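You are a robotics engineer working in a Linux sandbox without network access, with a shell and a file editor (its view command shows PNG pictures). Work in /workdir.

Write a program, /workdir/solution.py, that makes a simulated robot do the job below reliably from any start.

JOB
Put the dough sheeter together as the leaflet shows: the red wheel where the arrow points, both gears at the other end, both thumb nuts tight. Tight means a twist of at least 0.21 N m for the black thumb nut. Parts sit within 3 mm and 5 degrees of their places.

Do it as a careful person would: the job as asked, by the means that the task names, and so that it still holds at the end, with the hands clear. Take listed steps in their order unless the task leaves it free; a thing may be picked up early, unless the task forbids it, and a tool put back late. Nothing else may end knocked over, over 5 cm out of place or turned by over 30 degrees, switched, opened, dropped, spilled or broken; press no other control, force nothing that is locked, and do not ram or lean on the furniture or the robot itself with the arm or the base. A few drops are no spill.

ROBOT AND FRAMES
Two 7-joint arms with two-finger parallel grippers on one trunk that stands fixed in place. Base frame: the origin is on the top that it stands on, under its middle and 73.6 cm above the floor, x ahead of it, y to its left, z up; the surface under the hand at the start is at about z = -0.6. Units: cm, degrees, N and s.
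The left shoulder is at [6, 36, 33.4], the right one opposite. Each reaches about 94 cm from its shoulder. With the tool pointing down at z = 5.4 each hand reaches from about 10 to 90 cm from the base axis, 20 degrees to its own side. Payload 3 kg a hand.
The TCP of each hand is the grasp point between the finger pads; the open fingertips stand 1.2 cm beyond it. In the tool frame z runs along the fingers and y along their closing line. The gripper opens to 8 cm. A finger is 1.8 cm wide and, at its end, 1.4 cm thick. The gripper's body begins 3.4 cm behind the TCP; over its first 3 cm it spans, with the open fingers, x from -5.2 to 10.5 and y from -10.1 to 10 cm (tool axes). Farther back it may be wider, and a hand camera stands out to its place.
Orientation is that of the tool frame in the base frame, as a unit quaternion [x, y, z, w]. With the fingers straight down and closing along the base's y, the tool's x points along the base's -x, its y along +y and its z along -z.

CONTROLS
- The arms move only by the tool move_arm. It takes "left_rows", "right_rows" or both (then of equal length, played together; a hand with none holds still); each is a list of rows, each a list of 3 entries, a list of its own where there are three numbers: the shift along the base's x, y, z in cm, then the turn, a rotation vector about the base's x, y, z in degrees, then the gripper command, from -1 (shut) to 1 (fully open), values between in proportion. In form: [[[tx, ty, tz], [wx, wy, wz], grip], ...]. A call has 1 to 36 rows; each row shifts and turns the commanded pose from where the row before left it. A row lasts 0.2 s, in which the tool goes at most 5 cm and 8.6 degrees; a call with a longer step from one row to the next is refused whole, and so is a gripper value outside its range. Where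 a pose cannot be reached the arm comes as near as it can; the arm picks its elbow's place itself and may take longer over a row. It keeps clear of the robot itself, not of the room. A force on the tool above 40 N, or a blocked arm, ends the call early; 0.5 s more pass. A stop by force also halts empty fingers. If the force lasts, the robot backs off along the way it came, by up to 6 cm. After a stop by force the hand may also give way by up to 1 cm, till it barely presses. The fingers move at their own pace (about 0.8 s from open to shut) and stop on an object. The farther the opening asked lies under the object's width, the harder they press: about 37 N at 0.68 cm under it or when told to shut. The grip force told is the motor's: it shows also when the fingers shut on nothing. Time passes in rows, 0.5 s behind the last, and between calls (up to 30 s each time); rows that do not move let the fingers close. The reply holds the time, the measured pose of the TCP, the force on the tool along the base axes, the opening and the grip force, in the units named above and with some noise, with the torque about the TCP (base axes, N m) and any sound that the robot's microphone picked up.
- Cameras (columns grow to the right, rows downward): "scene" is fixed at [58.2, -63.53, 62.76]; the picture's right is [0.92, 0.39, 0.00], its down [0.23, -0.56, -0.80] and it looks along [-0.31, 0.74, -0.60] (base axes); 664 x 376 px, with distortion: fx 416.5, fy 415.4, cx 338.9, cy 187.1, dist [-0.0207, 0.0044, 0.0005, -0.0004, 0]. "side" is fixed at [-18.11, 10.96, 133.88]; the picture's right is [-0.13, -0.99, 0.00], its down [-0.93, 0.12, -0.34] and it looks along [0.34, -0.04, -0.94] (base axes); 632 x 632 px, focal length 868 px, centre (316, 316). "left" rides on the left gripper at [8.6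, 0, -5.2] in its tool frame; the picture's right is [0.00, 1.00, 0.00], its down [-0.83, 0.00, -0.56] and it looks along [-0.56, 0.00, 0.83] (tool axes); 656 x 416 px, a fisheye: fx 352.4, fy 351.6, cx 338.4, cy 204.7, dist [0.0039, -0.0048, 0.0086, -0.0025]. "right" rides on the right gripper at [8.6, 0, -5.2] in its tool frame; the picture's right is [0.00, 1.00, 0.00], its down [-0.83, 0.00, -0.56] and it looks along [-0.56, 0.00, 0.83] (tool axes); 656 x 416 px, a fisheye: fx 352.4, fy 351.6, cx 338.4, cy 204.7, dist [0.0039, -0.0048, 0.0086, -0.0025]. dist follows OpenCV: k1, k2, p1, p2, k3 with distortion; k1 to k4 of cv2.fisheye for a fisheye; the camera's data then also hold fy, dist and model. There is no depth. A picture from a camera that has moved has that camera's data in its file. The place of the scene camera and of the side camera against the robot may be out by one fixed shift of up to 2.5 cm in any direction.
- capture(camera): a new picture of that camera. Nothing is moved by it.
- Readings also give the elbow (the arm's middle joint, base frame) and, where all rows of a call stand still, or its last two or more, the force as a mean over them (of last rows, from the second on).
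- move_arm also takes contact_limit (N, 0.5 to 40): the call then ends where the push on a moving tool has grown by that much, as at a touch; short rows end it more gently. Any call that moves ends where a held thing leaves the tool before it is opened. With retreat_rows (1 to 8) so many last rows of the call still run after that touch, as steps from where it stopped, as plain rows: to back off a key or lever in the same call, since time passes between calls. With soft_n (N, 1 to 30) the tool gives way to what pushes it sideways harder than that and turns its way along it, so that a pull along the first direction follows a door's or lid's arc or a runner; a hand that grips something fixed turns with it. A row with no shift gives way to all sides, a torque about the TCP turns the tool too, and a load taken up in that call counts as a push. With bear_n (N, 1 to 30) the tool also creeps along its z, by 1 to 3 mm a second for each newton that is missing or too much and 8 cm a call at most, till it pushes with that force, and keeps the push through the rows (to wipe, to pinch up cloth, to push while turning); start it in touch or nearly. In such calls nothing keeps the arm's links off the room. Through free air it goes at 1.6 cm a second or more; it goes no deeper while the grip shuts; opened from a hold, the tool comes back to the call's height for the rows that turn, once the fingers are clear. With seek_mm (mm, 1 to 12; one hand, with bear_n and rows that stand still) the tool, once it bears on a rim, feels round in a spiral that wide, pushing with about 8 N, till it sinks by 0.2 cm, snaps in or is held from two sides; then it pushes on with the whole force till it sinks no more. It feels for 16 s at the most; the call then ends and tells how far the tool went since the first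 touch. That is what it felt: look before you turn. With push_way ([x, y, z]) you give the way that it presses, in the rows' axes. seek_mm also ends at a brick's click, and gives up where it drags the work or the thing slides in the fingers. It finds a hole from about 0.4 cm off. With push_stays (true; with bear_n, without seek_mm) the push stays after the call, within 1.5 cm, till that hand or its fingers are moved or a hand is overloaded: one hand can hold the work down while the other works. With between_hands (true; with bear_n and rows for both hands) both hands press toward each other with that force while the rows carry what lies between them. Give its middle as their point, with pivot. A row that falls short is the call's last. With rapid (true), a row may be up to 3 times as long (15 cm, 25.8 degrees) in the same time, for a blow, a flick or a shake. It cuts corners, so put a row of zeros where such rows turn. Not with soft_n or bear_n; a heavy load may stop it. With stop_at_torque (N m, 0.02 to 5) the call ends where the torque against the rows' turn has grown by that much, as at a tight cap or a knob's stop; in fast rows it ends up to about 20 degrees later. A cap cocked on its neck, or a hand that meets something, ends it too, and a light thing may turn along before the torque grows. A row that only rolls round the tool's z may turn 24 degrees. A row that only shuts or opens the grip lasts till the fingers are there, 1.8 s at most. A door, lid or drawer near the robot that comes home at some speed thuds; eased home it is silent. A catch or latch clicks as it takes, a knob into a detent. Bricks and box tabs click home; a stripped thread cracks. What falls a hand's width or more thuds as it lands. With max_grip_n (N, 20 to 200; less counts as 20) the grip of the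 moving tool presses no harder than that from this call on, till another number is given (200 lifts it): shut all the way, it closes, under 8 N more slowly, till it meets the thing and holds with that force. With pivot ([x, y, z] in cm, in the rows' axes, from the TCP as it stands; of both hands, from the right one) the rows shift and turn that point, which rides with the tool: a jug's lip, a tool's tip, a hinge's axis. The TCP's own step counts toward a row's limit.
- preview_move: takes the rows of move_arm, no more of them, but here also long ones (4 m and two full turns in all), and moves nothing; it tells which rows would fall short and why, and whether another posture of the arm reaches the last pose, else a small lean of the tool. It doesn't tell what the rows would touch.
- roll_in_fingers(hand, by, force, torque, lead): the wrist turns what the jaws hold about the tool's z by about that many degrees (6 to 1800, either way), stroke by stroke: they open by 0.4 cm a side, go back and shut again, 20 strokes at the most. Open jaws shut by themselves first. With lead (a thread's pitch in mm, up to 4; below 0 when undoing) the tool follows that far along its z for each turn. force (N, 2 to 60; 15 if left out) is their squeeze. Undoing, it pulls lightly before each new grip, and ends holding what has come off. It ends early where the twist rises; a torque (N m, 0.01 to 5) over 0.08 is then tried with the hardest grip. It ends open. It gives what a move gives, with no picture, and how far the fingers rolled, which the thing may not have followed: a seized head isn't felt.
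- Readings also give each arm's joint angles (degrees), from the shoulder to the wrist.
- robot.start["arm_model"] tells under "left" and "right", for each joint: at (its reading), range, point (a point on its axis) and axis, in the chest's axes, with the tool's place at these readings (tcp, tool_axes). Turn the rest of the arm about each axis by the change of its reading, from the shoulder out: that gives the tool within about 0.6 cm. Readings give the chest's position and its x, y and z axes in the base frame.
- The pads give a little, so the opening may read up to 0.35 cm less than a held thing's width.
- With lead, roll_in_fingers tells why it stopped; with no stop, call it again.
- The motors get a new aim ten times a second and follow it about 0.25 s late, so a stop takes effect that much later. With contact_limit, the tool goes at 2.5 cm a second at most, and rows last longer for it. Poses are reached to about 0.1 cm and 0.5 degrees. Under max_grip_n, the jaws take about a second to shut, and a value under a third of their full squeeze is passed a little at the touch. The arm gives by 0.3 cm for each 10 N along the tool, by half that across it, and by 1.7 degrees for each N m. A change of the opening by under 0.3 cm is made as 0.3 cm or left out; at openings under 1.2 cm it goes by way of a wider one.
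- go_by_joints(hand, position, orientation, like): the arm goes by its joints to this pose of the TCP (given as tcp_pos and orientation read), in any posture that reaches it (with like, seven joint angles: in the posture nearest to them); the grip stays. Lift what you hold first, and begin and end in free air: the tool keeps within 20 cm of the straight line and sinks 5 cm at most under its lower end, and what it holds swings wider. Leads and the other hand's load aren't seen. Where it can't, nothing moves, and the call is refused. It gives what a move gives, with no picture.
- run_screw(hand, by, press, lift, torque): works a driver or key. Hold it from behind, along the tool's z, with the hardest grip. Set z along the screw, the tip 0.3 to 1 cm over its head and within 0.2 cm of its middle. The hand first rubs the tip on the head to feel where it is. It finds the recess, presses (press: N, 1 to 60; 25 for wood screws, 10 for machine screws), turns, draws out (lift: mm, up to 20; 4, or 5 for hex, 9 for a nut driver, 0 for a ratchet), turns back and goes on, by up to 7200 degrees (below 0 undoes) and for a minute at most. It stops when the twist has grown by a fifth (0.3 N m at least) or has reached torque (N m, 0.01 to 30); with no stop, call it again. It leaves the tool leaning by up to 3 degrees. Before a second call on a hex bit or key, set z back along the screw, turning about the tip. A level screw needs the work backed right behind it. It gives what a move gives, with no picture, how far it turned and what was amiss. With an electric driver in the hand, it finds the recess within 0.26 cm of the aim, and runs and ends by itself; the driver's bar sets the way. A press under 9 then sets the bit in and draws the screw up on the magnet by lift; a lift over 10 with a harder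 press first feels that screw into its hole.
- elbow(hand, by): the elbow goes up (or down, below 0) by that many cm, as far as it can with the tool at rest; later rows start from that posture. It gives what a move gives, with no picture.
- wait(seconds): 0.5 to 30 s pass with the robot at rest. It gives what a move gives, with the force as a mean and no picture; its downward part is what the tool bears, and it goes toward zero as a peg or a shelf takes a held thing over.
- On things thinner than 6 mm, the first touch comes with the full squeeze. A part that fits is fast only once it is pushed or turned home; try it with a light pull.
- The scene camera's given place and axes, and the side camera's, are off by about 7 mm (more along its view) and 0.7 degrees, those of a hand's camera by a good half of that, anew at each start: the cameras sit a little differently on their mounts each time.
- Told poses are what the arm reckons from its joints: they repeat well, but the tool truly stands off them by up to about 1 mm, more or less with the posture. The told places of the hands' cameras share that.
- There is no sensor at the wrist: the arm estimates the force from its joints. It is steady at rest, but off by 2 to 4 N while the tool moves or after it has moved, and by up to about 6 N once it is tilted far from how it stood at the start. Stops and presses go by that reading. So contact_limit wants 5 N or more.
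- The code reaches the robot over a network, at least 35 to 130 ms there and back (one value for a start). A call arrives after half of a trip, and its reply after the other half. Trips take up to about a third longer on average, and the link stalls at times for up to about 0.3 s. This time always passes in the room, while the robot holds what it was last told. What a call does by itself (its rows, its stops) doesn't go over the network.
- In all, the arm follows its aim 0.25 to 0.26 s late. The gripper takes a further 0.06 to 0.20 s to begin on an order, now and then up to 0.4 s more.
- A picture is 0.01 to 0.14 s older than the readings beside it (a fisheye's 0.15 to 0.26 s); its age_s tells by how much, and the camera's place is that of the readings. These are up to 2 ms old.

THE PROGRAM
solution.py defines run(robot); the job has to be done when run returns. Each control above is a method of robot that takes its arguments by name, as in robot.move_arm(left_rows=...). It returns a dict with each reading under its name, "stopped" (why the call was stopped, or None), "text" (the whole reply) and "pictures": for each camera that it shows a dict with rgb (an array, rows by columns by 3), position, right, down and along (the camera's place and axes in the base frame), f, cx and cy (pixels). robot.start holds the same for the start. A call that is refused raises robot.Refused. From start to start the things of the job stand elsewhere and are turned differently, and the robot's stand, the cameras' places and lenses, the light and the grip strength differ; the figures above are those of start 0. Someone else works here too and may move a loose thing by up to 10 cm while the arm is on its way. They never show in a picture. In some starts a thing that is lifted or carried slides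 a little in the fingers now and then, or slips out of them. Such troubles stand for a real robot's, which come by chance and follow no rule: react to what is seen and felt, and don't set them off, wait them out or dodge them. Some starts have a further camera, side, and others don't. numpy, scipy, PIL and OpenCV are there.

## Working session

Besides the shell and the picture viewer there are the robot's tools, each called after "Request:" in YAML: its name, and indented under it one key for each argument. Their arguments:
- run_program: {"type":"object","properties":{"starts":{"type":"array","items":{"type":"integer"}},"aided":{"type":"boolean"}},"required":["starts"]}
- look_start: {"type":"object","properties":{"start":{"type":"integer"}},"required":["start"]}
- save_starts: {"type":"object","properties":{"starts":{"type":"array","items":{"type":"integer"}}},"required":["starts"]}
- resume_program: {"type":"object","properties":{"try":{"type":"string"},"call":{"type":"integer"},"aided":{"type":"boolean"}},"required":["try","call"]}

Start 0 reads:
clock: 0.0
left_tcp_pos: [51.6, 37.07, 33.38]
left_orientation: [0.0, 1.0, 0.0, 0.0]
left_wrist_force: [0.0, 0.0, 0.0]
left_moment: [0.0, 0.0, 0.0]
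left_gripper_width: 7.99
left_grasp_force: 0.0
left_joint angles: [-2.2, -15.7, 0.8, 135.6, 0.2, 60.1, -1.5]
left_elbow: [5.39, 35.91, 66.11]
right_tcp_pos: [61.27, -12.52, 40.59]
right_orientation: [0.0, 1.0, 0.0, 0.0]
right_wrist_force: [0.0, 0.0, 0.0]
right_moment: [0.0, 0.0, 0.0]
right_gripper_width: 7.99
right_grasp_force: 0.0
right_joint angles: [18.7, 7.0, 4.7, 98.7, -0.6, 74.3, 23.5]
right_elbow: [17.19, -31.49, 63.8]
chest position: [-0.02, -0.0, 33.4]
chest axes: [[1.0, 0.0, 0.0], [0.0, 1.0, 0.0], [0.0, 0.0, 1.0]]
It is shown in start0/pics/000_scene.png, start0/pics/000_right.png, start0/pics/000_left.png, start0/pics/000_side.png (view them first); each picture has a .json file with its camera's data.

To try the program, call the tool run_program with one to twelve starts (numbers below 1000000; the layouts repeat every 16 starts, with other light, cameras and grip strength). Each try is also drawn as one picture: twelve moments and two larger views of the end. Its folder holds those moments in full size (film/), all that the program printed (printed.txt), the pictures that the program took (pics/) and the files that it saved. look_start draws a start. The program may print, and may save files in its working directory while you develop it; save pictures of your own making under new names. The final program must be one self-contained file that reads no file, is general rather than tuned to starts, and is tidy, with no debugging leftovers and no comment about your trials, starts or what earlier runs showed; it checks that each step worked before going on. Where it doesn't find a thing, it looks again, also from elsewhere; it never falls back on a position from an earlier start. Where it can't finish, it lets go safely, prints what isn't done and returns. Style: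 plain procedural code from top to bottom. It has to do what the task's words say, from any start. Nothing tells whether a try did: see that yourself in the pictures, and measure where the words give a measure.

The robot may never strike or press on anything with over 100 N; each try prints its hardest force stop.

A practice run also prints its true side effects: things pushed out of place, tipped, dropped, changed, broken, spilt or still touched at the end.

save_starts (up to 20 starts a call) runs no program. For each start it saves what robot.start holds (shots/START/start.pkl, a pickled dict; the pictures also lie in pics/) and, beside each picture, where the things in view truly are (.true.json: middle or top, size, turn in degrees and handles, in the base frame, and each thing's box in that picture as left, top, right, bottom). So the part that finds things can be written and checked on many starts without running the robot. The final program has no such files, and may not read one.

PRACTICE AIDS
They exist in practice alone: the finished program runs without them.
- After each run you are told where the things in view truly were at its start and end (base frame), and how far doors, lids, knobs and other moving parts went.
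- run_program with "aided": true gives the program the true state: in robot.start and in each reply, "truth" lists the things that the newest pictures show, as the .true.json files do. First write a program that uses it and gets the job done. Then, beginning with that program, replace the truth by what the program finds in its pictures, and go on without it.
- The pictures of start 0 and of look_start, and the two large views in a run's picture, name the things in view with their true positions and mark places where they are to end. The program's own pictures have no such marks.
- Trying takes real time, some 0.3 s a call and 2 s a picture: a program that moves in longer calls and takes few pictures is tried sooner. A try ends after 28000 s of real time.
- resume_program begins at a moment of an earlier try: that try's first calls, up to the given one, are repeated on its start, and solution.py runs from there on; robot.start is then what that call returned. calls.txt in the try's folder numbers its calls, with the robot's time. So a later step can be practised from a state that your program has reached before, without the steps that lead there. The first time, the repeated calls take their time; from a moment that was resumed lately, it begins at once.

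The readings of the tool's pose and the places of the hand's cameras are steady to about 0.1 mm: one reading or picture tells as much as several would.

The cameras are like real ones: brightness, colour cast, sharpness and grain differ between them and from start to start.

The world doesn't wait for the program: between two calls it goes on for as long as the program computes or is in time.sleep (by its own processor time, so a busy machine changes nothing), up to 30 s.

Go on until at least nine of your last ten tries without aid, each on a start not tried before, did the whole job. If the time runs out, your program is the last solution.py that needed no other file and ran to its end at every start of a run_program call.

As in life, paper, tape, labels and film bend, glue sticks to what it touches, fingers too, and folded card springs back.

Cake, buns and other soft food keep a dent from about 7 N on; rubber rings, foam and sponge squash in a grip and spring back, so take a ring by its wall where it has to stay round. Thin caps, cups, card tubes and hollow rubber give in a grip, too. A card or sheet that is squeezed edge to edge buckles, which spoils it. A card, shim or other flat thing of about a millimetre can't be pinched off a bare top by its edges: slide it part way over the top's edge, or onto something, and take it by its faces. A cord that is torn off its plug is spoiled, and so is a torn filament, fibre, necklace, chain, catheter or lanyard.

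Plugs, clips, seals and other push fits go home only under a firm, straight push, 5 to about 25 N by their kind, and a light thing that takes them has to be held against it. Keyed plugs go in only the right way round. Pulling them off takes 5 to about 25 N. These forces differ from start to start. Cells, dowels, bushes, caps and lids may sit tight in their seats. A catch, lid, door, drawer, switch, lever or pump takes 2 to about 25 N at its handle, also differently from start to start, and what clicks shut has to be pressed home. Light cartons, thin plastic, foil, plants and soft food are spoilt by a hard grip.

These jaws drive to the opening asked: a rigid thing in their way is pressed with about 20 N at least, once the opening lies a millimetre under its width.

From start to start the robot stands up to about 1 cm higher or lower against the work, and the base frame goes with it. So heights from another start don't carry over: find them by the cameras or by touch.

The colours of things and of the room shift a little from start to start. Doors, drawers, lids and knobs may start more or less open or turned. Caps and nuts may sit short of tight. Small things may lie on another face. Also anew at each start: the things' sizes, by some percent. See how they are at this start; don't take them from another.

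```bash
cd /workdir; ls -laR . | head -50; cat start0/pics/*.json; nproc; free -g
```

```text
.:
total 16
drwxr-xr-x  4 agent agent 4096 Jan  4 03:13 .
drwxr-xr-x 22 root  root  4096 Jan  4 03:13 ..
drwxr-xr-x  2 agent agent 4096 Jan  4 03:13 pics
drwxr-xr-x  3 agent agent 4096 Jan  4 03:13 start0

./pics:
total 8
drwxr-xr-x 2 agent agent 4096 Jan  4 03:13 .
drwxr-xr-x 4 agent agent 4096 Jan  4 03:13 ..

./start0:
total 12
drwxr-xr-x 3 agent agent 4096 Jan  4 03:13 .
drwxr-xr-x 4 agent agent 4096 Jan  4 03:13 ..
drwxr-xr-x 2 agent agent 4096 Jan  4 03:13 pics

./start0/pics:
total 1636
drwxr-xr-x 2 agent agent   4096 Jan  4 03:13 .
drwxr-xr-x 3 agent agent   4096 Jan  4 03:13 ..
-rw-r--r-- 1 agent agent    266 Jan  1  1970 000_left.json
-rw-r--r-- 1 agent agent 353392 Jan  1  1970 000_left.png
-rw-r--r-- 1 agent agent    270 Jan  1  1970 000_right.json
-rw-r--r-- 1 agent agent 318758 Jan  1  1970 000_right.png
-rw-r--r-- 1 agent agent    273 Jan  1  1970 000_scene.json
-rw-r--r-- 1 agent agent 347032 Jan  1  1970 000_scene.png
-rw-r--r-- 1 agent agent    198 Jan  1  1970 000_side.json
-rw-r--r-- 1 agent agent 623997 Jan  1  1970 000_side.png
{"position": [43.1, 37.08, 38.51], "right": [-0.0006, 1.0, -0.0], "down": [0.8267, 0.0004, 0.5627], "along": [0.5627, 0.0003, -0.8267], "f": 352.4, "cx": 338.4, "cy": 204.7, "fy": 351.6, "dist": [0.0039, -0.0048, 0.0086, -0.0025], "model": "fisheye", "age_s": 0.184}{"position": [52.66, -12.63, 45.68], "right": [0.0002, 1.0, 0.0002], "down": [0.8268, -0.0002, 0.5625], "along": [0.5625, 0.0001, -0.8268], "f": 352.4, "cx": 338.4, "cy": 204.7, "fy": 351.6, "dist": [0.0039, -0.0048, 0.0086, -0.0025], "model": "fisheye", "age_s": 0.216}{"position": [58.2, -63.53, 62.76], "right": [0.9224, 0.3863, 0.0], "down": [0.2328, -0.5558, -0.7981],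 "along": [-0.3083, 0.7361, -0.6026], "f": 416.5, "cx": 338.9, "cy": 187.1, "fy": 415.4, "dist": [-0.0207, 0.0044, 0.0005, -0.0004, 0], "model": "radial", "age_s": 0.085}{"position": [-18.11, 10.96, 133.88], "right": [-0.1269, -0.9919, 0.0], "down": [-0.9316, 0.1192, -0.3433], "along": [0.3406, -0.0436, -0.9392], "f": 868.2, "cx": 316.0, "cy": 316.0, "age_s": 0.113}2
               total        used        free      shared  buff/cache   available
Mem:               3           0           3           0           0           3
Swap:              0           0           0
```

View /workdir/start0/pics/000_scene.png

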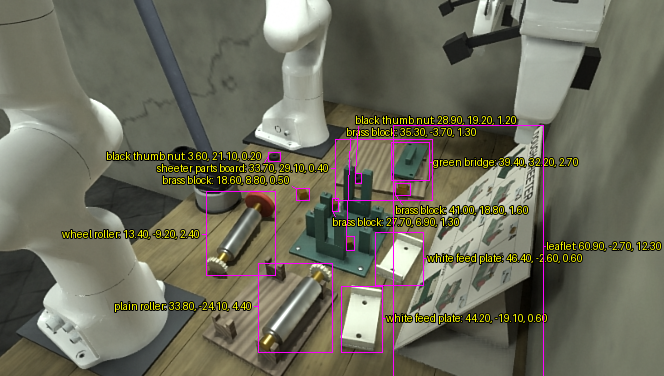

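View /workdir/start0/pics/000_right.png

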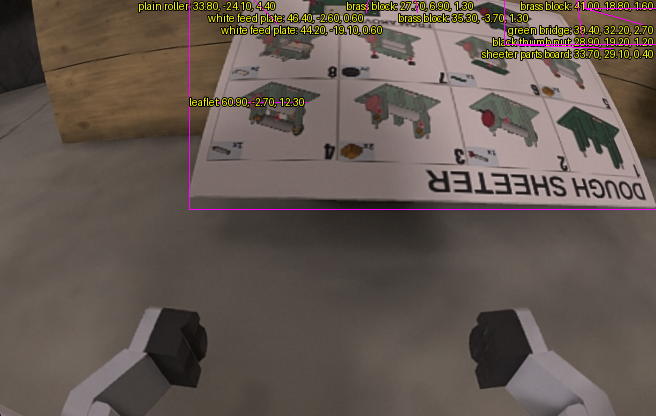

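View /workdir/start0/pics/000_left.png

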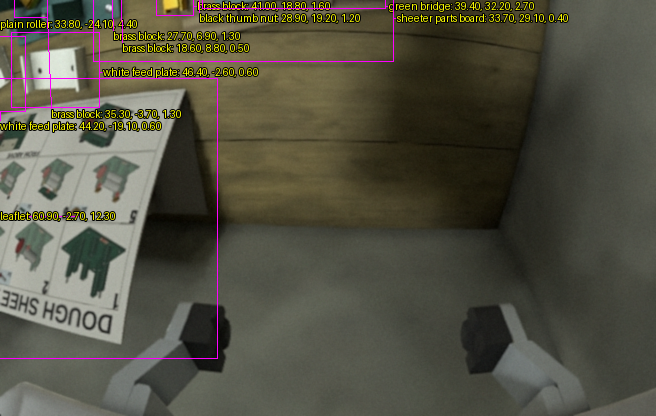

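View /workdir/start0/pics/000_side.png

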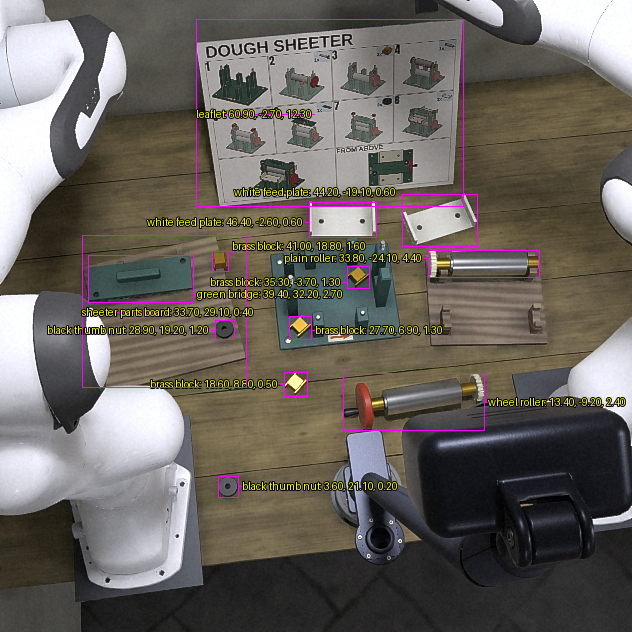

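Request:
save_starts:
  starts: [0,1,2,3,4,5,6,7,8,9,10,11,12,13,14,15]

```text
shots/0: start.pkl, pics/000_scene.true.json, pics/000_right.true.json, pics/000_left.true.json, pics/000_side.true.json
shots/1: start.pkl, pics/000_scene.true.json, pics/000_right.true.json, pics/000_left.true.json, pics/000_side.true.json
shots/2: start.pkl, pics/000_scene.true.json, pics/000_right.true.json, pics/000_left.true.json, pics/000_side.true.json
shots/3: start.pkl, pics/000_scene.true.json, pics/000_right.true.json, pics/000_left.true.json, pics/000_side.true.json
shots/4: start.pkl, pics/000_scene.true.json, pics/000_right.true.json, pics/000_left.true.json, pics/000_side.true.json
shots/5: start.pkl, pics/000_scene.true.json, pics/000_right.true.json, pics/000_left.true.json, pics/000_side.true.json
shots/6: start.pkl, pics/000_scene.true.json, pics/000_right.true.json, pics/000_left.true.json, pics/000_side.true.json
shots/7: start.pkl, pics/000_scene.true.json, pics/000_right.true.json, pics/000_left.true.json, pics/000_side.true.json
shots/8: start.pkl, pics/000_scene.true.json, pics/000_right.true.json, pics/000_left.true.json, pics/000_side.true.json
shots/9: start.pkl, pics/000_scene.true.json, pics/000_right.true.json, pics/000_left.true.json, pics/000_side.true.json
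shots/10: start.pkl, pics/000_scene.true.json, pics/000_right.true.json, pics/000_left.true.json, pics/000_side.true.json
shots/11: start.pkl, pics/000_scene.true.json, pics/000_right.true.json, pics/000_left.true.json, pics/000_side.true.json
shots/12: start.pkl, pics/000_scene.true.json, pics/000_right.true.json, pics/000_left.true.json, pics/000_side.true.json
shots/13: start.pkl, pics/000_scene.true.json, pics/000_right.true.json, pics/000_left.true.json, pics/000_side.true.json
shots/14: start.pkl, pics/000_scene.true.json, pics/000_right.true.json, pics/000_left.true.json, pics/000_side.true.json
shots/15: start.pkl, pics/000_scene.true.json, pics/000_right.true.json, pics/000_left.true.json, pics/000_side.true.json
```

```bash
cd /workdir; ls -R shots | head -40; cat shots/0/pics/*side*.true.json; python -c "
import cv2, scipy, numpy; print(cv2.__version__, scipy.__version__, numpy.__version__)"; python --version; pip list 2>/dev/null
```

```text
shots:
0
1
10
11
12
13
14
15
2
3
4
5
6
7
8
9

shots/0:
pics
start.pkl

shots/0/pics:
000_left.json
000_left.png
000_left.true.json
000_right.json
000_right.png
000_right.true.json
000_scene.json
000_scene.png
000_scene.true.json
000_side.json
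000_side.png
000_side.true.json

shots/1:
pics
start.pkl

{"time_s": 0.0, "things": [{"name": "wheel roller", "centre": [13.4, -9.2, 2.4], "size": [21.8, 7.3, 7.3], "yaw": 93.0, "tilt": 5, "foot_top_z": [-2.2, 7.0], "box": [343, 373, 484, 430]}, {"name": "plain roller", "centre": [33.8, -24.1, 4.4], "size": [17.6, 4.1, 4.1], "yaw": -96.0, "tilt": 4, "foot_top_z": [2.2, 6.5], "box": [428, 250, 539, 277]}, {"name": "brass block", "centre": [41.0, 18.8, 1.6], "size": [2.3, 2.8, 2.2], "yaw": 91.0, "tilt": 0, "foot_top_z": [0.5, 2.7], "box": [212, 251, 228, 271]}, {"name": "brass block", "centre": [27.7, 6.9, 1.3], "size": [2.3, 2.8, 2.2], "yaw": -144.0, "tilt": 0, "foot_top_z": [0.2, 2.4], "box": [289, 316, 311, 339]}, {"name": "brass block", "centre": [18.6, 8.8, 0.5], "size": [2.3, 2.8, 2.2], "yaw": 43.0, "tilt": 0, "foot_top_z": [-0.6, 1.6], "box": [284, 372, 307, 396]}, {"name": "brass block", "centre": [35.3, -3.7, 1.3], "size": [2.3, 2.8, 2.2], "yaw": 33.0, "tilt": 0, "foot_top_z": [0.2, 2.4], "box": [347, 266, 369, 288]}, {"name": "green bridge", "centre": [39.4, 32.2, 2.7], "size": [17.0, 5.9, 2.8], "yaw": 90.0, "tilt": 0, "foot_top_z": [1.3, 4.2], "box": [88, 255, 193, 302]}, {"name": "white feed plate", "centre": [46.4, -2.6, 0.6], "size": [11.3, 5.7, 2.4], "yaw": 83.0, "tilt": 0, "foot_top_z": [-0.6, 1.8], "box": [309, 202, 376, 237]}, {"name": "white feed plate", "centre": [44.2, -19.1, 0.6], "size": [11.3, 5.7, 2.4], "yaw": -78.0, "tilt": 0, "foot_top_z": [-0.6, 1.8], "box": [402, 194, 477, 246]}, {"name": "black thumb nut", "centre": [3.6, 21.1, 0.2], "size": [3.0, 3.0, 1.5], "yaw": 140.0, "tilt": 0, "foot_top_z": [-0.6, 0.9], "box": [218, 476, 238, 497]}, {"name": "black thumb nut", "centre": [28.9, 19.2, 1.2], "size": [3.0, 3.0, 1.5], "yaw": -11.0, "tilt": 0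, "foot_top_z": [0.5, 2.0], "box": [215, 320, 234, 339]}, {"name": "leaflet", "centre": [60.9, -2.7, 12.3], "size": [40.9, 18.8, 25.9], "yaw": -91.0, "tilt": 0, "foot_top_z": [-0.6, 25.3], "box": [196, 19, 463, 206]}, {"name": "sheeter parts board", "centre": [33.7, 29.1, 0.4], "size": [23.0, 22.7, 1.9], "yaw": -82.0, "tilt": 0, "foot_top_z": [-0.6, 1.3], "box": [82, 235, 246, 387]}]}4.12.0 1.16.1 2.3.5
Python 3.13.15
```

```bash
cd /workdir; cat > mont.py <<'E'
import sys,cv2,numpy as np
def mont(files,out,cols,scale=1):
    ims=[cv2.imread(f) for f in files]
    h=max(i.shape[0] for i in ims);w=max(i.shape[1] for i in ims)
    rows=(len(ims)+cols-1)//cols
    M=np.zeros((rows*h,cols*w,3),np.uint8)
    for k,i in enumerate(ims):
        i=i.copy(); cv2.putText(i,files[k][-34:],(3,14),0,0.45,(0,255,255),1)
        M[k//cols*h:k//cols*h+i.shape[0],k%cols*w:k%cols*w+i.shape[1]]=i
    if scale!=1: M=cv2.resize(M,None,fx=scale,fy=scale,interpolation=cv2.INTER_AREA if scale<1 else cv2.INTER_CUBIC)
    cv2.imwrite(out,M)
if __name__=='__main__':
    mont(sys.argv[4:],sys.argv[1],int(sys.argv[2]),float(sys.argv[3]))
E
mkdir -p v
python mont.py v/a.png 3 1 shots/{0,1,2,3,4,5}/pics/000_side.png
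python mont.py v/b.png 3 1 shots/{6,7,8,9,10,11}/pics/000_side.png
python mont.py v/c.png 3 1 shots/{12,13,14,15}/pics/000_side.png
python -c "
import cv2
i=cv2.imread('shots/0/pics/000_side.png')
cv2.imwrite('v/d.png',cv2.resize(i[15:215,190:470],None,fx=5,fy=5,interpolation=cv2.INTER_CUBIC))
import pickle
s=pickle.load(open('shots/0/start.pkl','rb'))
for k,v in s.items():
    if k=='pictures': print({c:{a:(b.shape if a=='rgb' else b) for a,b in p.items()} for c,p in v.items()})
    else: print(k,v)
"
```

```text
stopped None
text clock: 0.0
left_tcp_pos: [51.6, 37.07, 33.38]
left_orientation: [0.0, 1.0, 0.0, 0.0]
left_wrist_force: [0.0, 0.0, 0.0]
left_moment: [0.0, 0.0, 0.0]
left_gripper_width: 7.99
left_grasp_force: 0.0
left_joint angles: [-2.2, -15.7, 0.8, 135.6, 0.2, 60.1, -1.5]
left_elbow: [5.39, 35.91, 66.11]
right_tcp_pos: [61.27, -12.52, 40.59]
right_orientation: [0.0, 1.0, 0.0, 0.0]
right_wrist_force: [0.0, 0.0, 0.0]
right_moment: [0.0, 0.0, 0.0]
right_gripper_width: 7.99
right_grasp_force: 0.0
right_joint angles: [18.7, 7.0, 4.7, 98.7, -0.6, 74.3, 23.5]
right_elbow: [17.19, -31.49, 63.8]
chest position: [-0.02, -0.0, 33.4]
chest axes: [[1.0, 0.0, 0.0], [0.0, 1.0, 0.0], [0.0, 0.0, 1.0]]
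clock 0.0
left_tcp_pos [51.6, 37.07, 33.38]
left_orientation [0.0, 1.0, 0.0, 0.0]
left_wrist_force [0.0, 0.0, 0.0]
left_moment [0.0, 0.0, 0.0]
left_gripper_width 7.99
left_grasp_force 0.0
left_joint angles [-2.2, -15.7, 0.8, 135.6, 0.2, 60.1, -1.5]
left_elbow [5.39, 35.91, 66.11]
right_tcp_pos [61.27, -12.52, 40.59]
right_orientation [0.0, 1.0, 0.0, 0.0]
right_wrist_force [0.0, 0.0, 0.0]
right_moment [0.0, 0.0, 0.0]
right_gripper_width 7.99
right_grasp_force 0.0
right_joint angles [18.7, 7.0, 4.7, 98.7, -0.6, 74.3, 23.5]
right_elbow [17.19, -31.49, 63.8]
chest position [-0.02, -0.0, 33.4]
chest axes [[1.0, 0.0, 0.0], [0.0, 1.0, 0.0], [0.0, 0.0, 1.0]]
{'scene': {'position': array([ 58.2 , -63.53,  62.76]), 'right': array([0.9224, 0.3863, 0.    ]), 'down': array([ 0.2328, -0.5558, -0.7981]), 'along': array([-0.3083,  0.7361, -0.6026]), 'f': 416.5, 'cx': 338.9, 'cy': 187.1, 'fy': 415.4, 'dist': array([-0.0207,  0.0044,  0.0005, -0.0004,  0.    ]), 'model': 'radial', 'age_s': 0.085, 'rgb': (376, 664, 3)}, 'right': {'position': array([ 52.66, -12.63,  45.68]), 'right': array([2.e-04, 1.e+00, 2.e-04]), 'down': array([ 8.268e-01, -2.000e-04,  5.625e-01]), 'along': array([ 5.625e-01,  1.000e-04, -8.268e-01]), 'f': 352.4, 'cx': 338.4, 'cy': 204.7, 'fy': 351.6, 'dist': array([ 0.0039, -0.0048,  0.0086, -0.0025]), 'model': 'fisheye', 'age_s': 0.216, 'rgb': (416, 656, 3)}, 'left': {'position': array([43.1 , 37.08, 38.51]), 'right': array([-6.e-04,  1.e+00, -0.e+00]), 'down': array([8.267e-01, 4.000e-04, 5.627e-01]), 'along': array([ 5.627e-01,  3.000e-04, -8.267e-01]), 'f': 352.4, 'cx': 338.4, 'cy': 204.7, 'fy': 351.6, 'dist': array([ 0.0039, -0.0048,  0.0086, -0.0025]), 'model': 'fisheye', 'age_s': 0.184, 'rgb': (416, 656, 3)}, 'side': {'position': array([-18.11,  10.96, 133.88]),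 'right': array([-0.1269, -0.9919,  0.    ]), 'down': array([-0.9316,  0.1192, -0.3433]), 'along': array([ 0.3406, -0.0436, -0.9392]), 'f': 868.2, 'cx': 316.0, 'cy': 316.0, 'age_s': 0.113, 'rgb': (632, 632, 3)}}
arm_model {'left': {'at': [-2.15, -15.68, 0.77, 135.56, 0.24, 60.1, -1.53], 'range': [[-164.0, 164.0], [-99.0, 99.0], [-164.0, 164.0], [6.0, 174.0], [-164.0, 164.0], [-33.0, 179.0], [-209.0, 119.0]], 'point': [[6.0, 36.0, 0.0], [6.0, 36.0, 0.0], [-2.53, 35.68, 30.43], [5.41, 35.87, 32.66], [42.8, 36.83, 20.68], [42.8, 36.83, 20.68], [51.6, 37.07, 9.98]], 'axis': [[0.0, 0.0, -1.0], [-0.0375, 0.9993, 0.0], [0.2701, 0.0101, -0.9628], [-0.0246, 0.9997, 0.0036], [-0.8668, -0.0232, 0.4982], [-0.0267, 0.9996, 0.0], [-0.0003, 0.0, 1.0]], 'slides': [False, False, False, False, False, False, False], 'tcp': [51.6, 37.07, -0.02], 'tool_axes': [[-1.0, -0.0001, -0.0003], [-0.0001, 1.0, 0.0], [0.0003, 0.0, -1.0]]}, 'right': {'at': [18.65, 7.01, 4.66, 98.73, -0.59, 74.27, 23.46], 'range': [[-164.0, 164.0], [-99.0, 99.0], [-164.0, 164.0], [6.0, 174.0], [-164.0, 164.0], [-33.0, 179.0], [-209.0, 119.0]], 'point': [[6.0, -36.0, 0.0], [6.0, -36.0, 0.0], [9.65, -34.77, 31.37], [17.17, -31.52, 30.36], [53.17, -16.01, 27.9], [53.17, -16.01, 27.9], [61.25, -12.51, 17.2]], 'axis': [[0.0, 0.0, 1.0], [-0.3198, 0.9475, 0.0], [0.1156, 0.039, 0.9925], [-0.3951, 0.9186, 0.0099], [0.8832, 0.3828, -0.271], [-0.3977, 0.9175, 0.0], [0.0001, 0.0, -1.0]], 'slides': [False, False, False, False, False, False, False], 'tcp': [61.25, -12.51, 7.2], 'tool_axes': [[-1.0, 0.0004, -0.0001], [0.0004, 1.0, 0.0], [0.0001, 0.0, -1.0]]}}
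```

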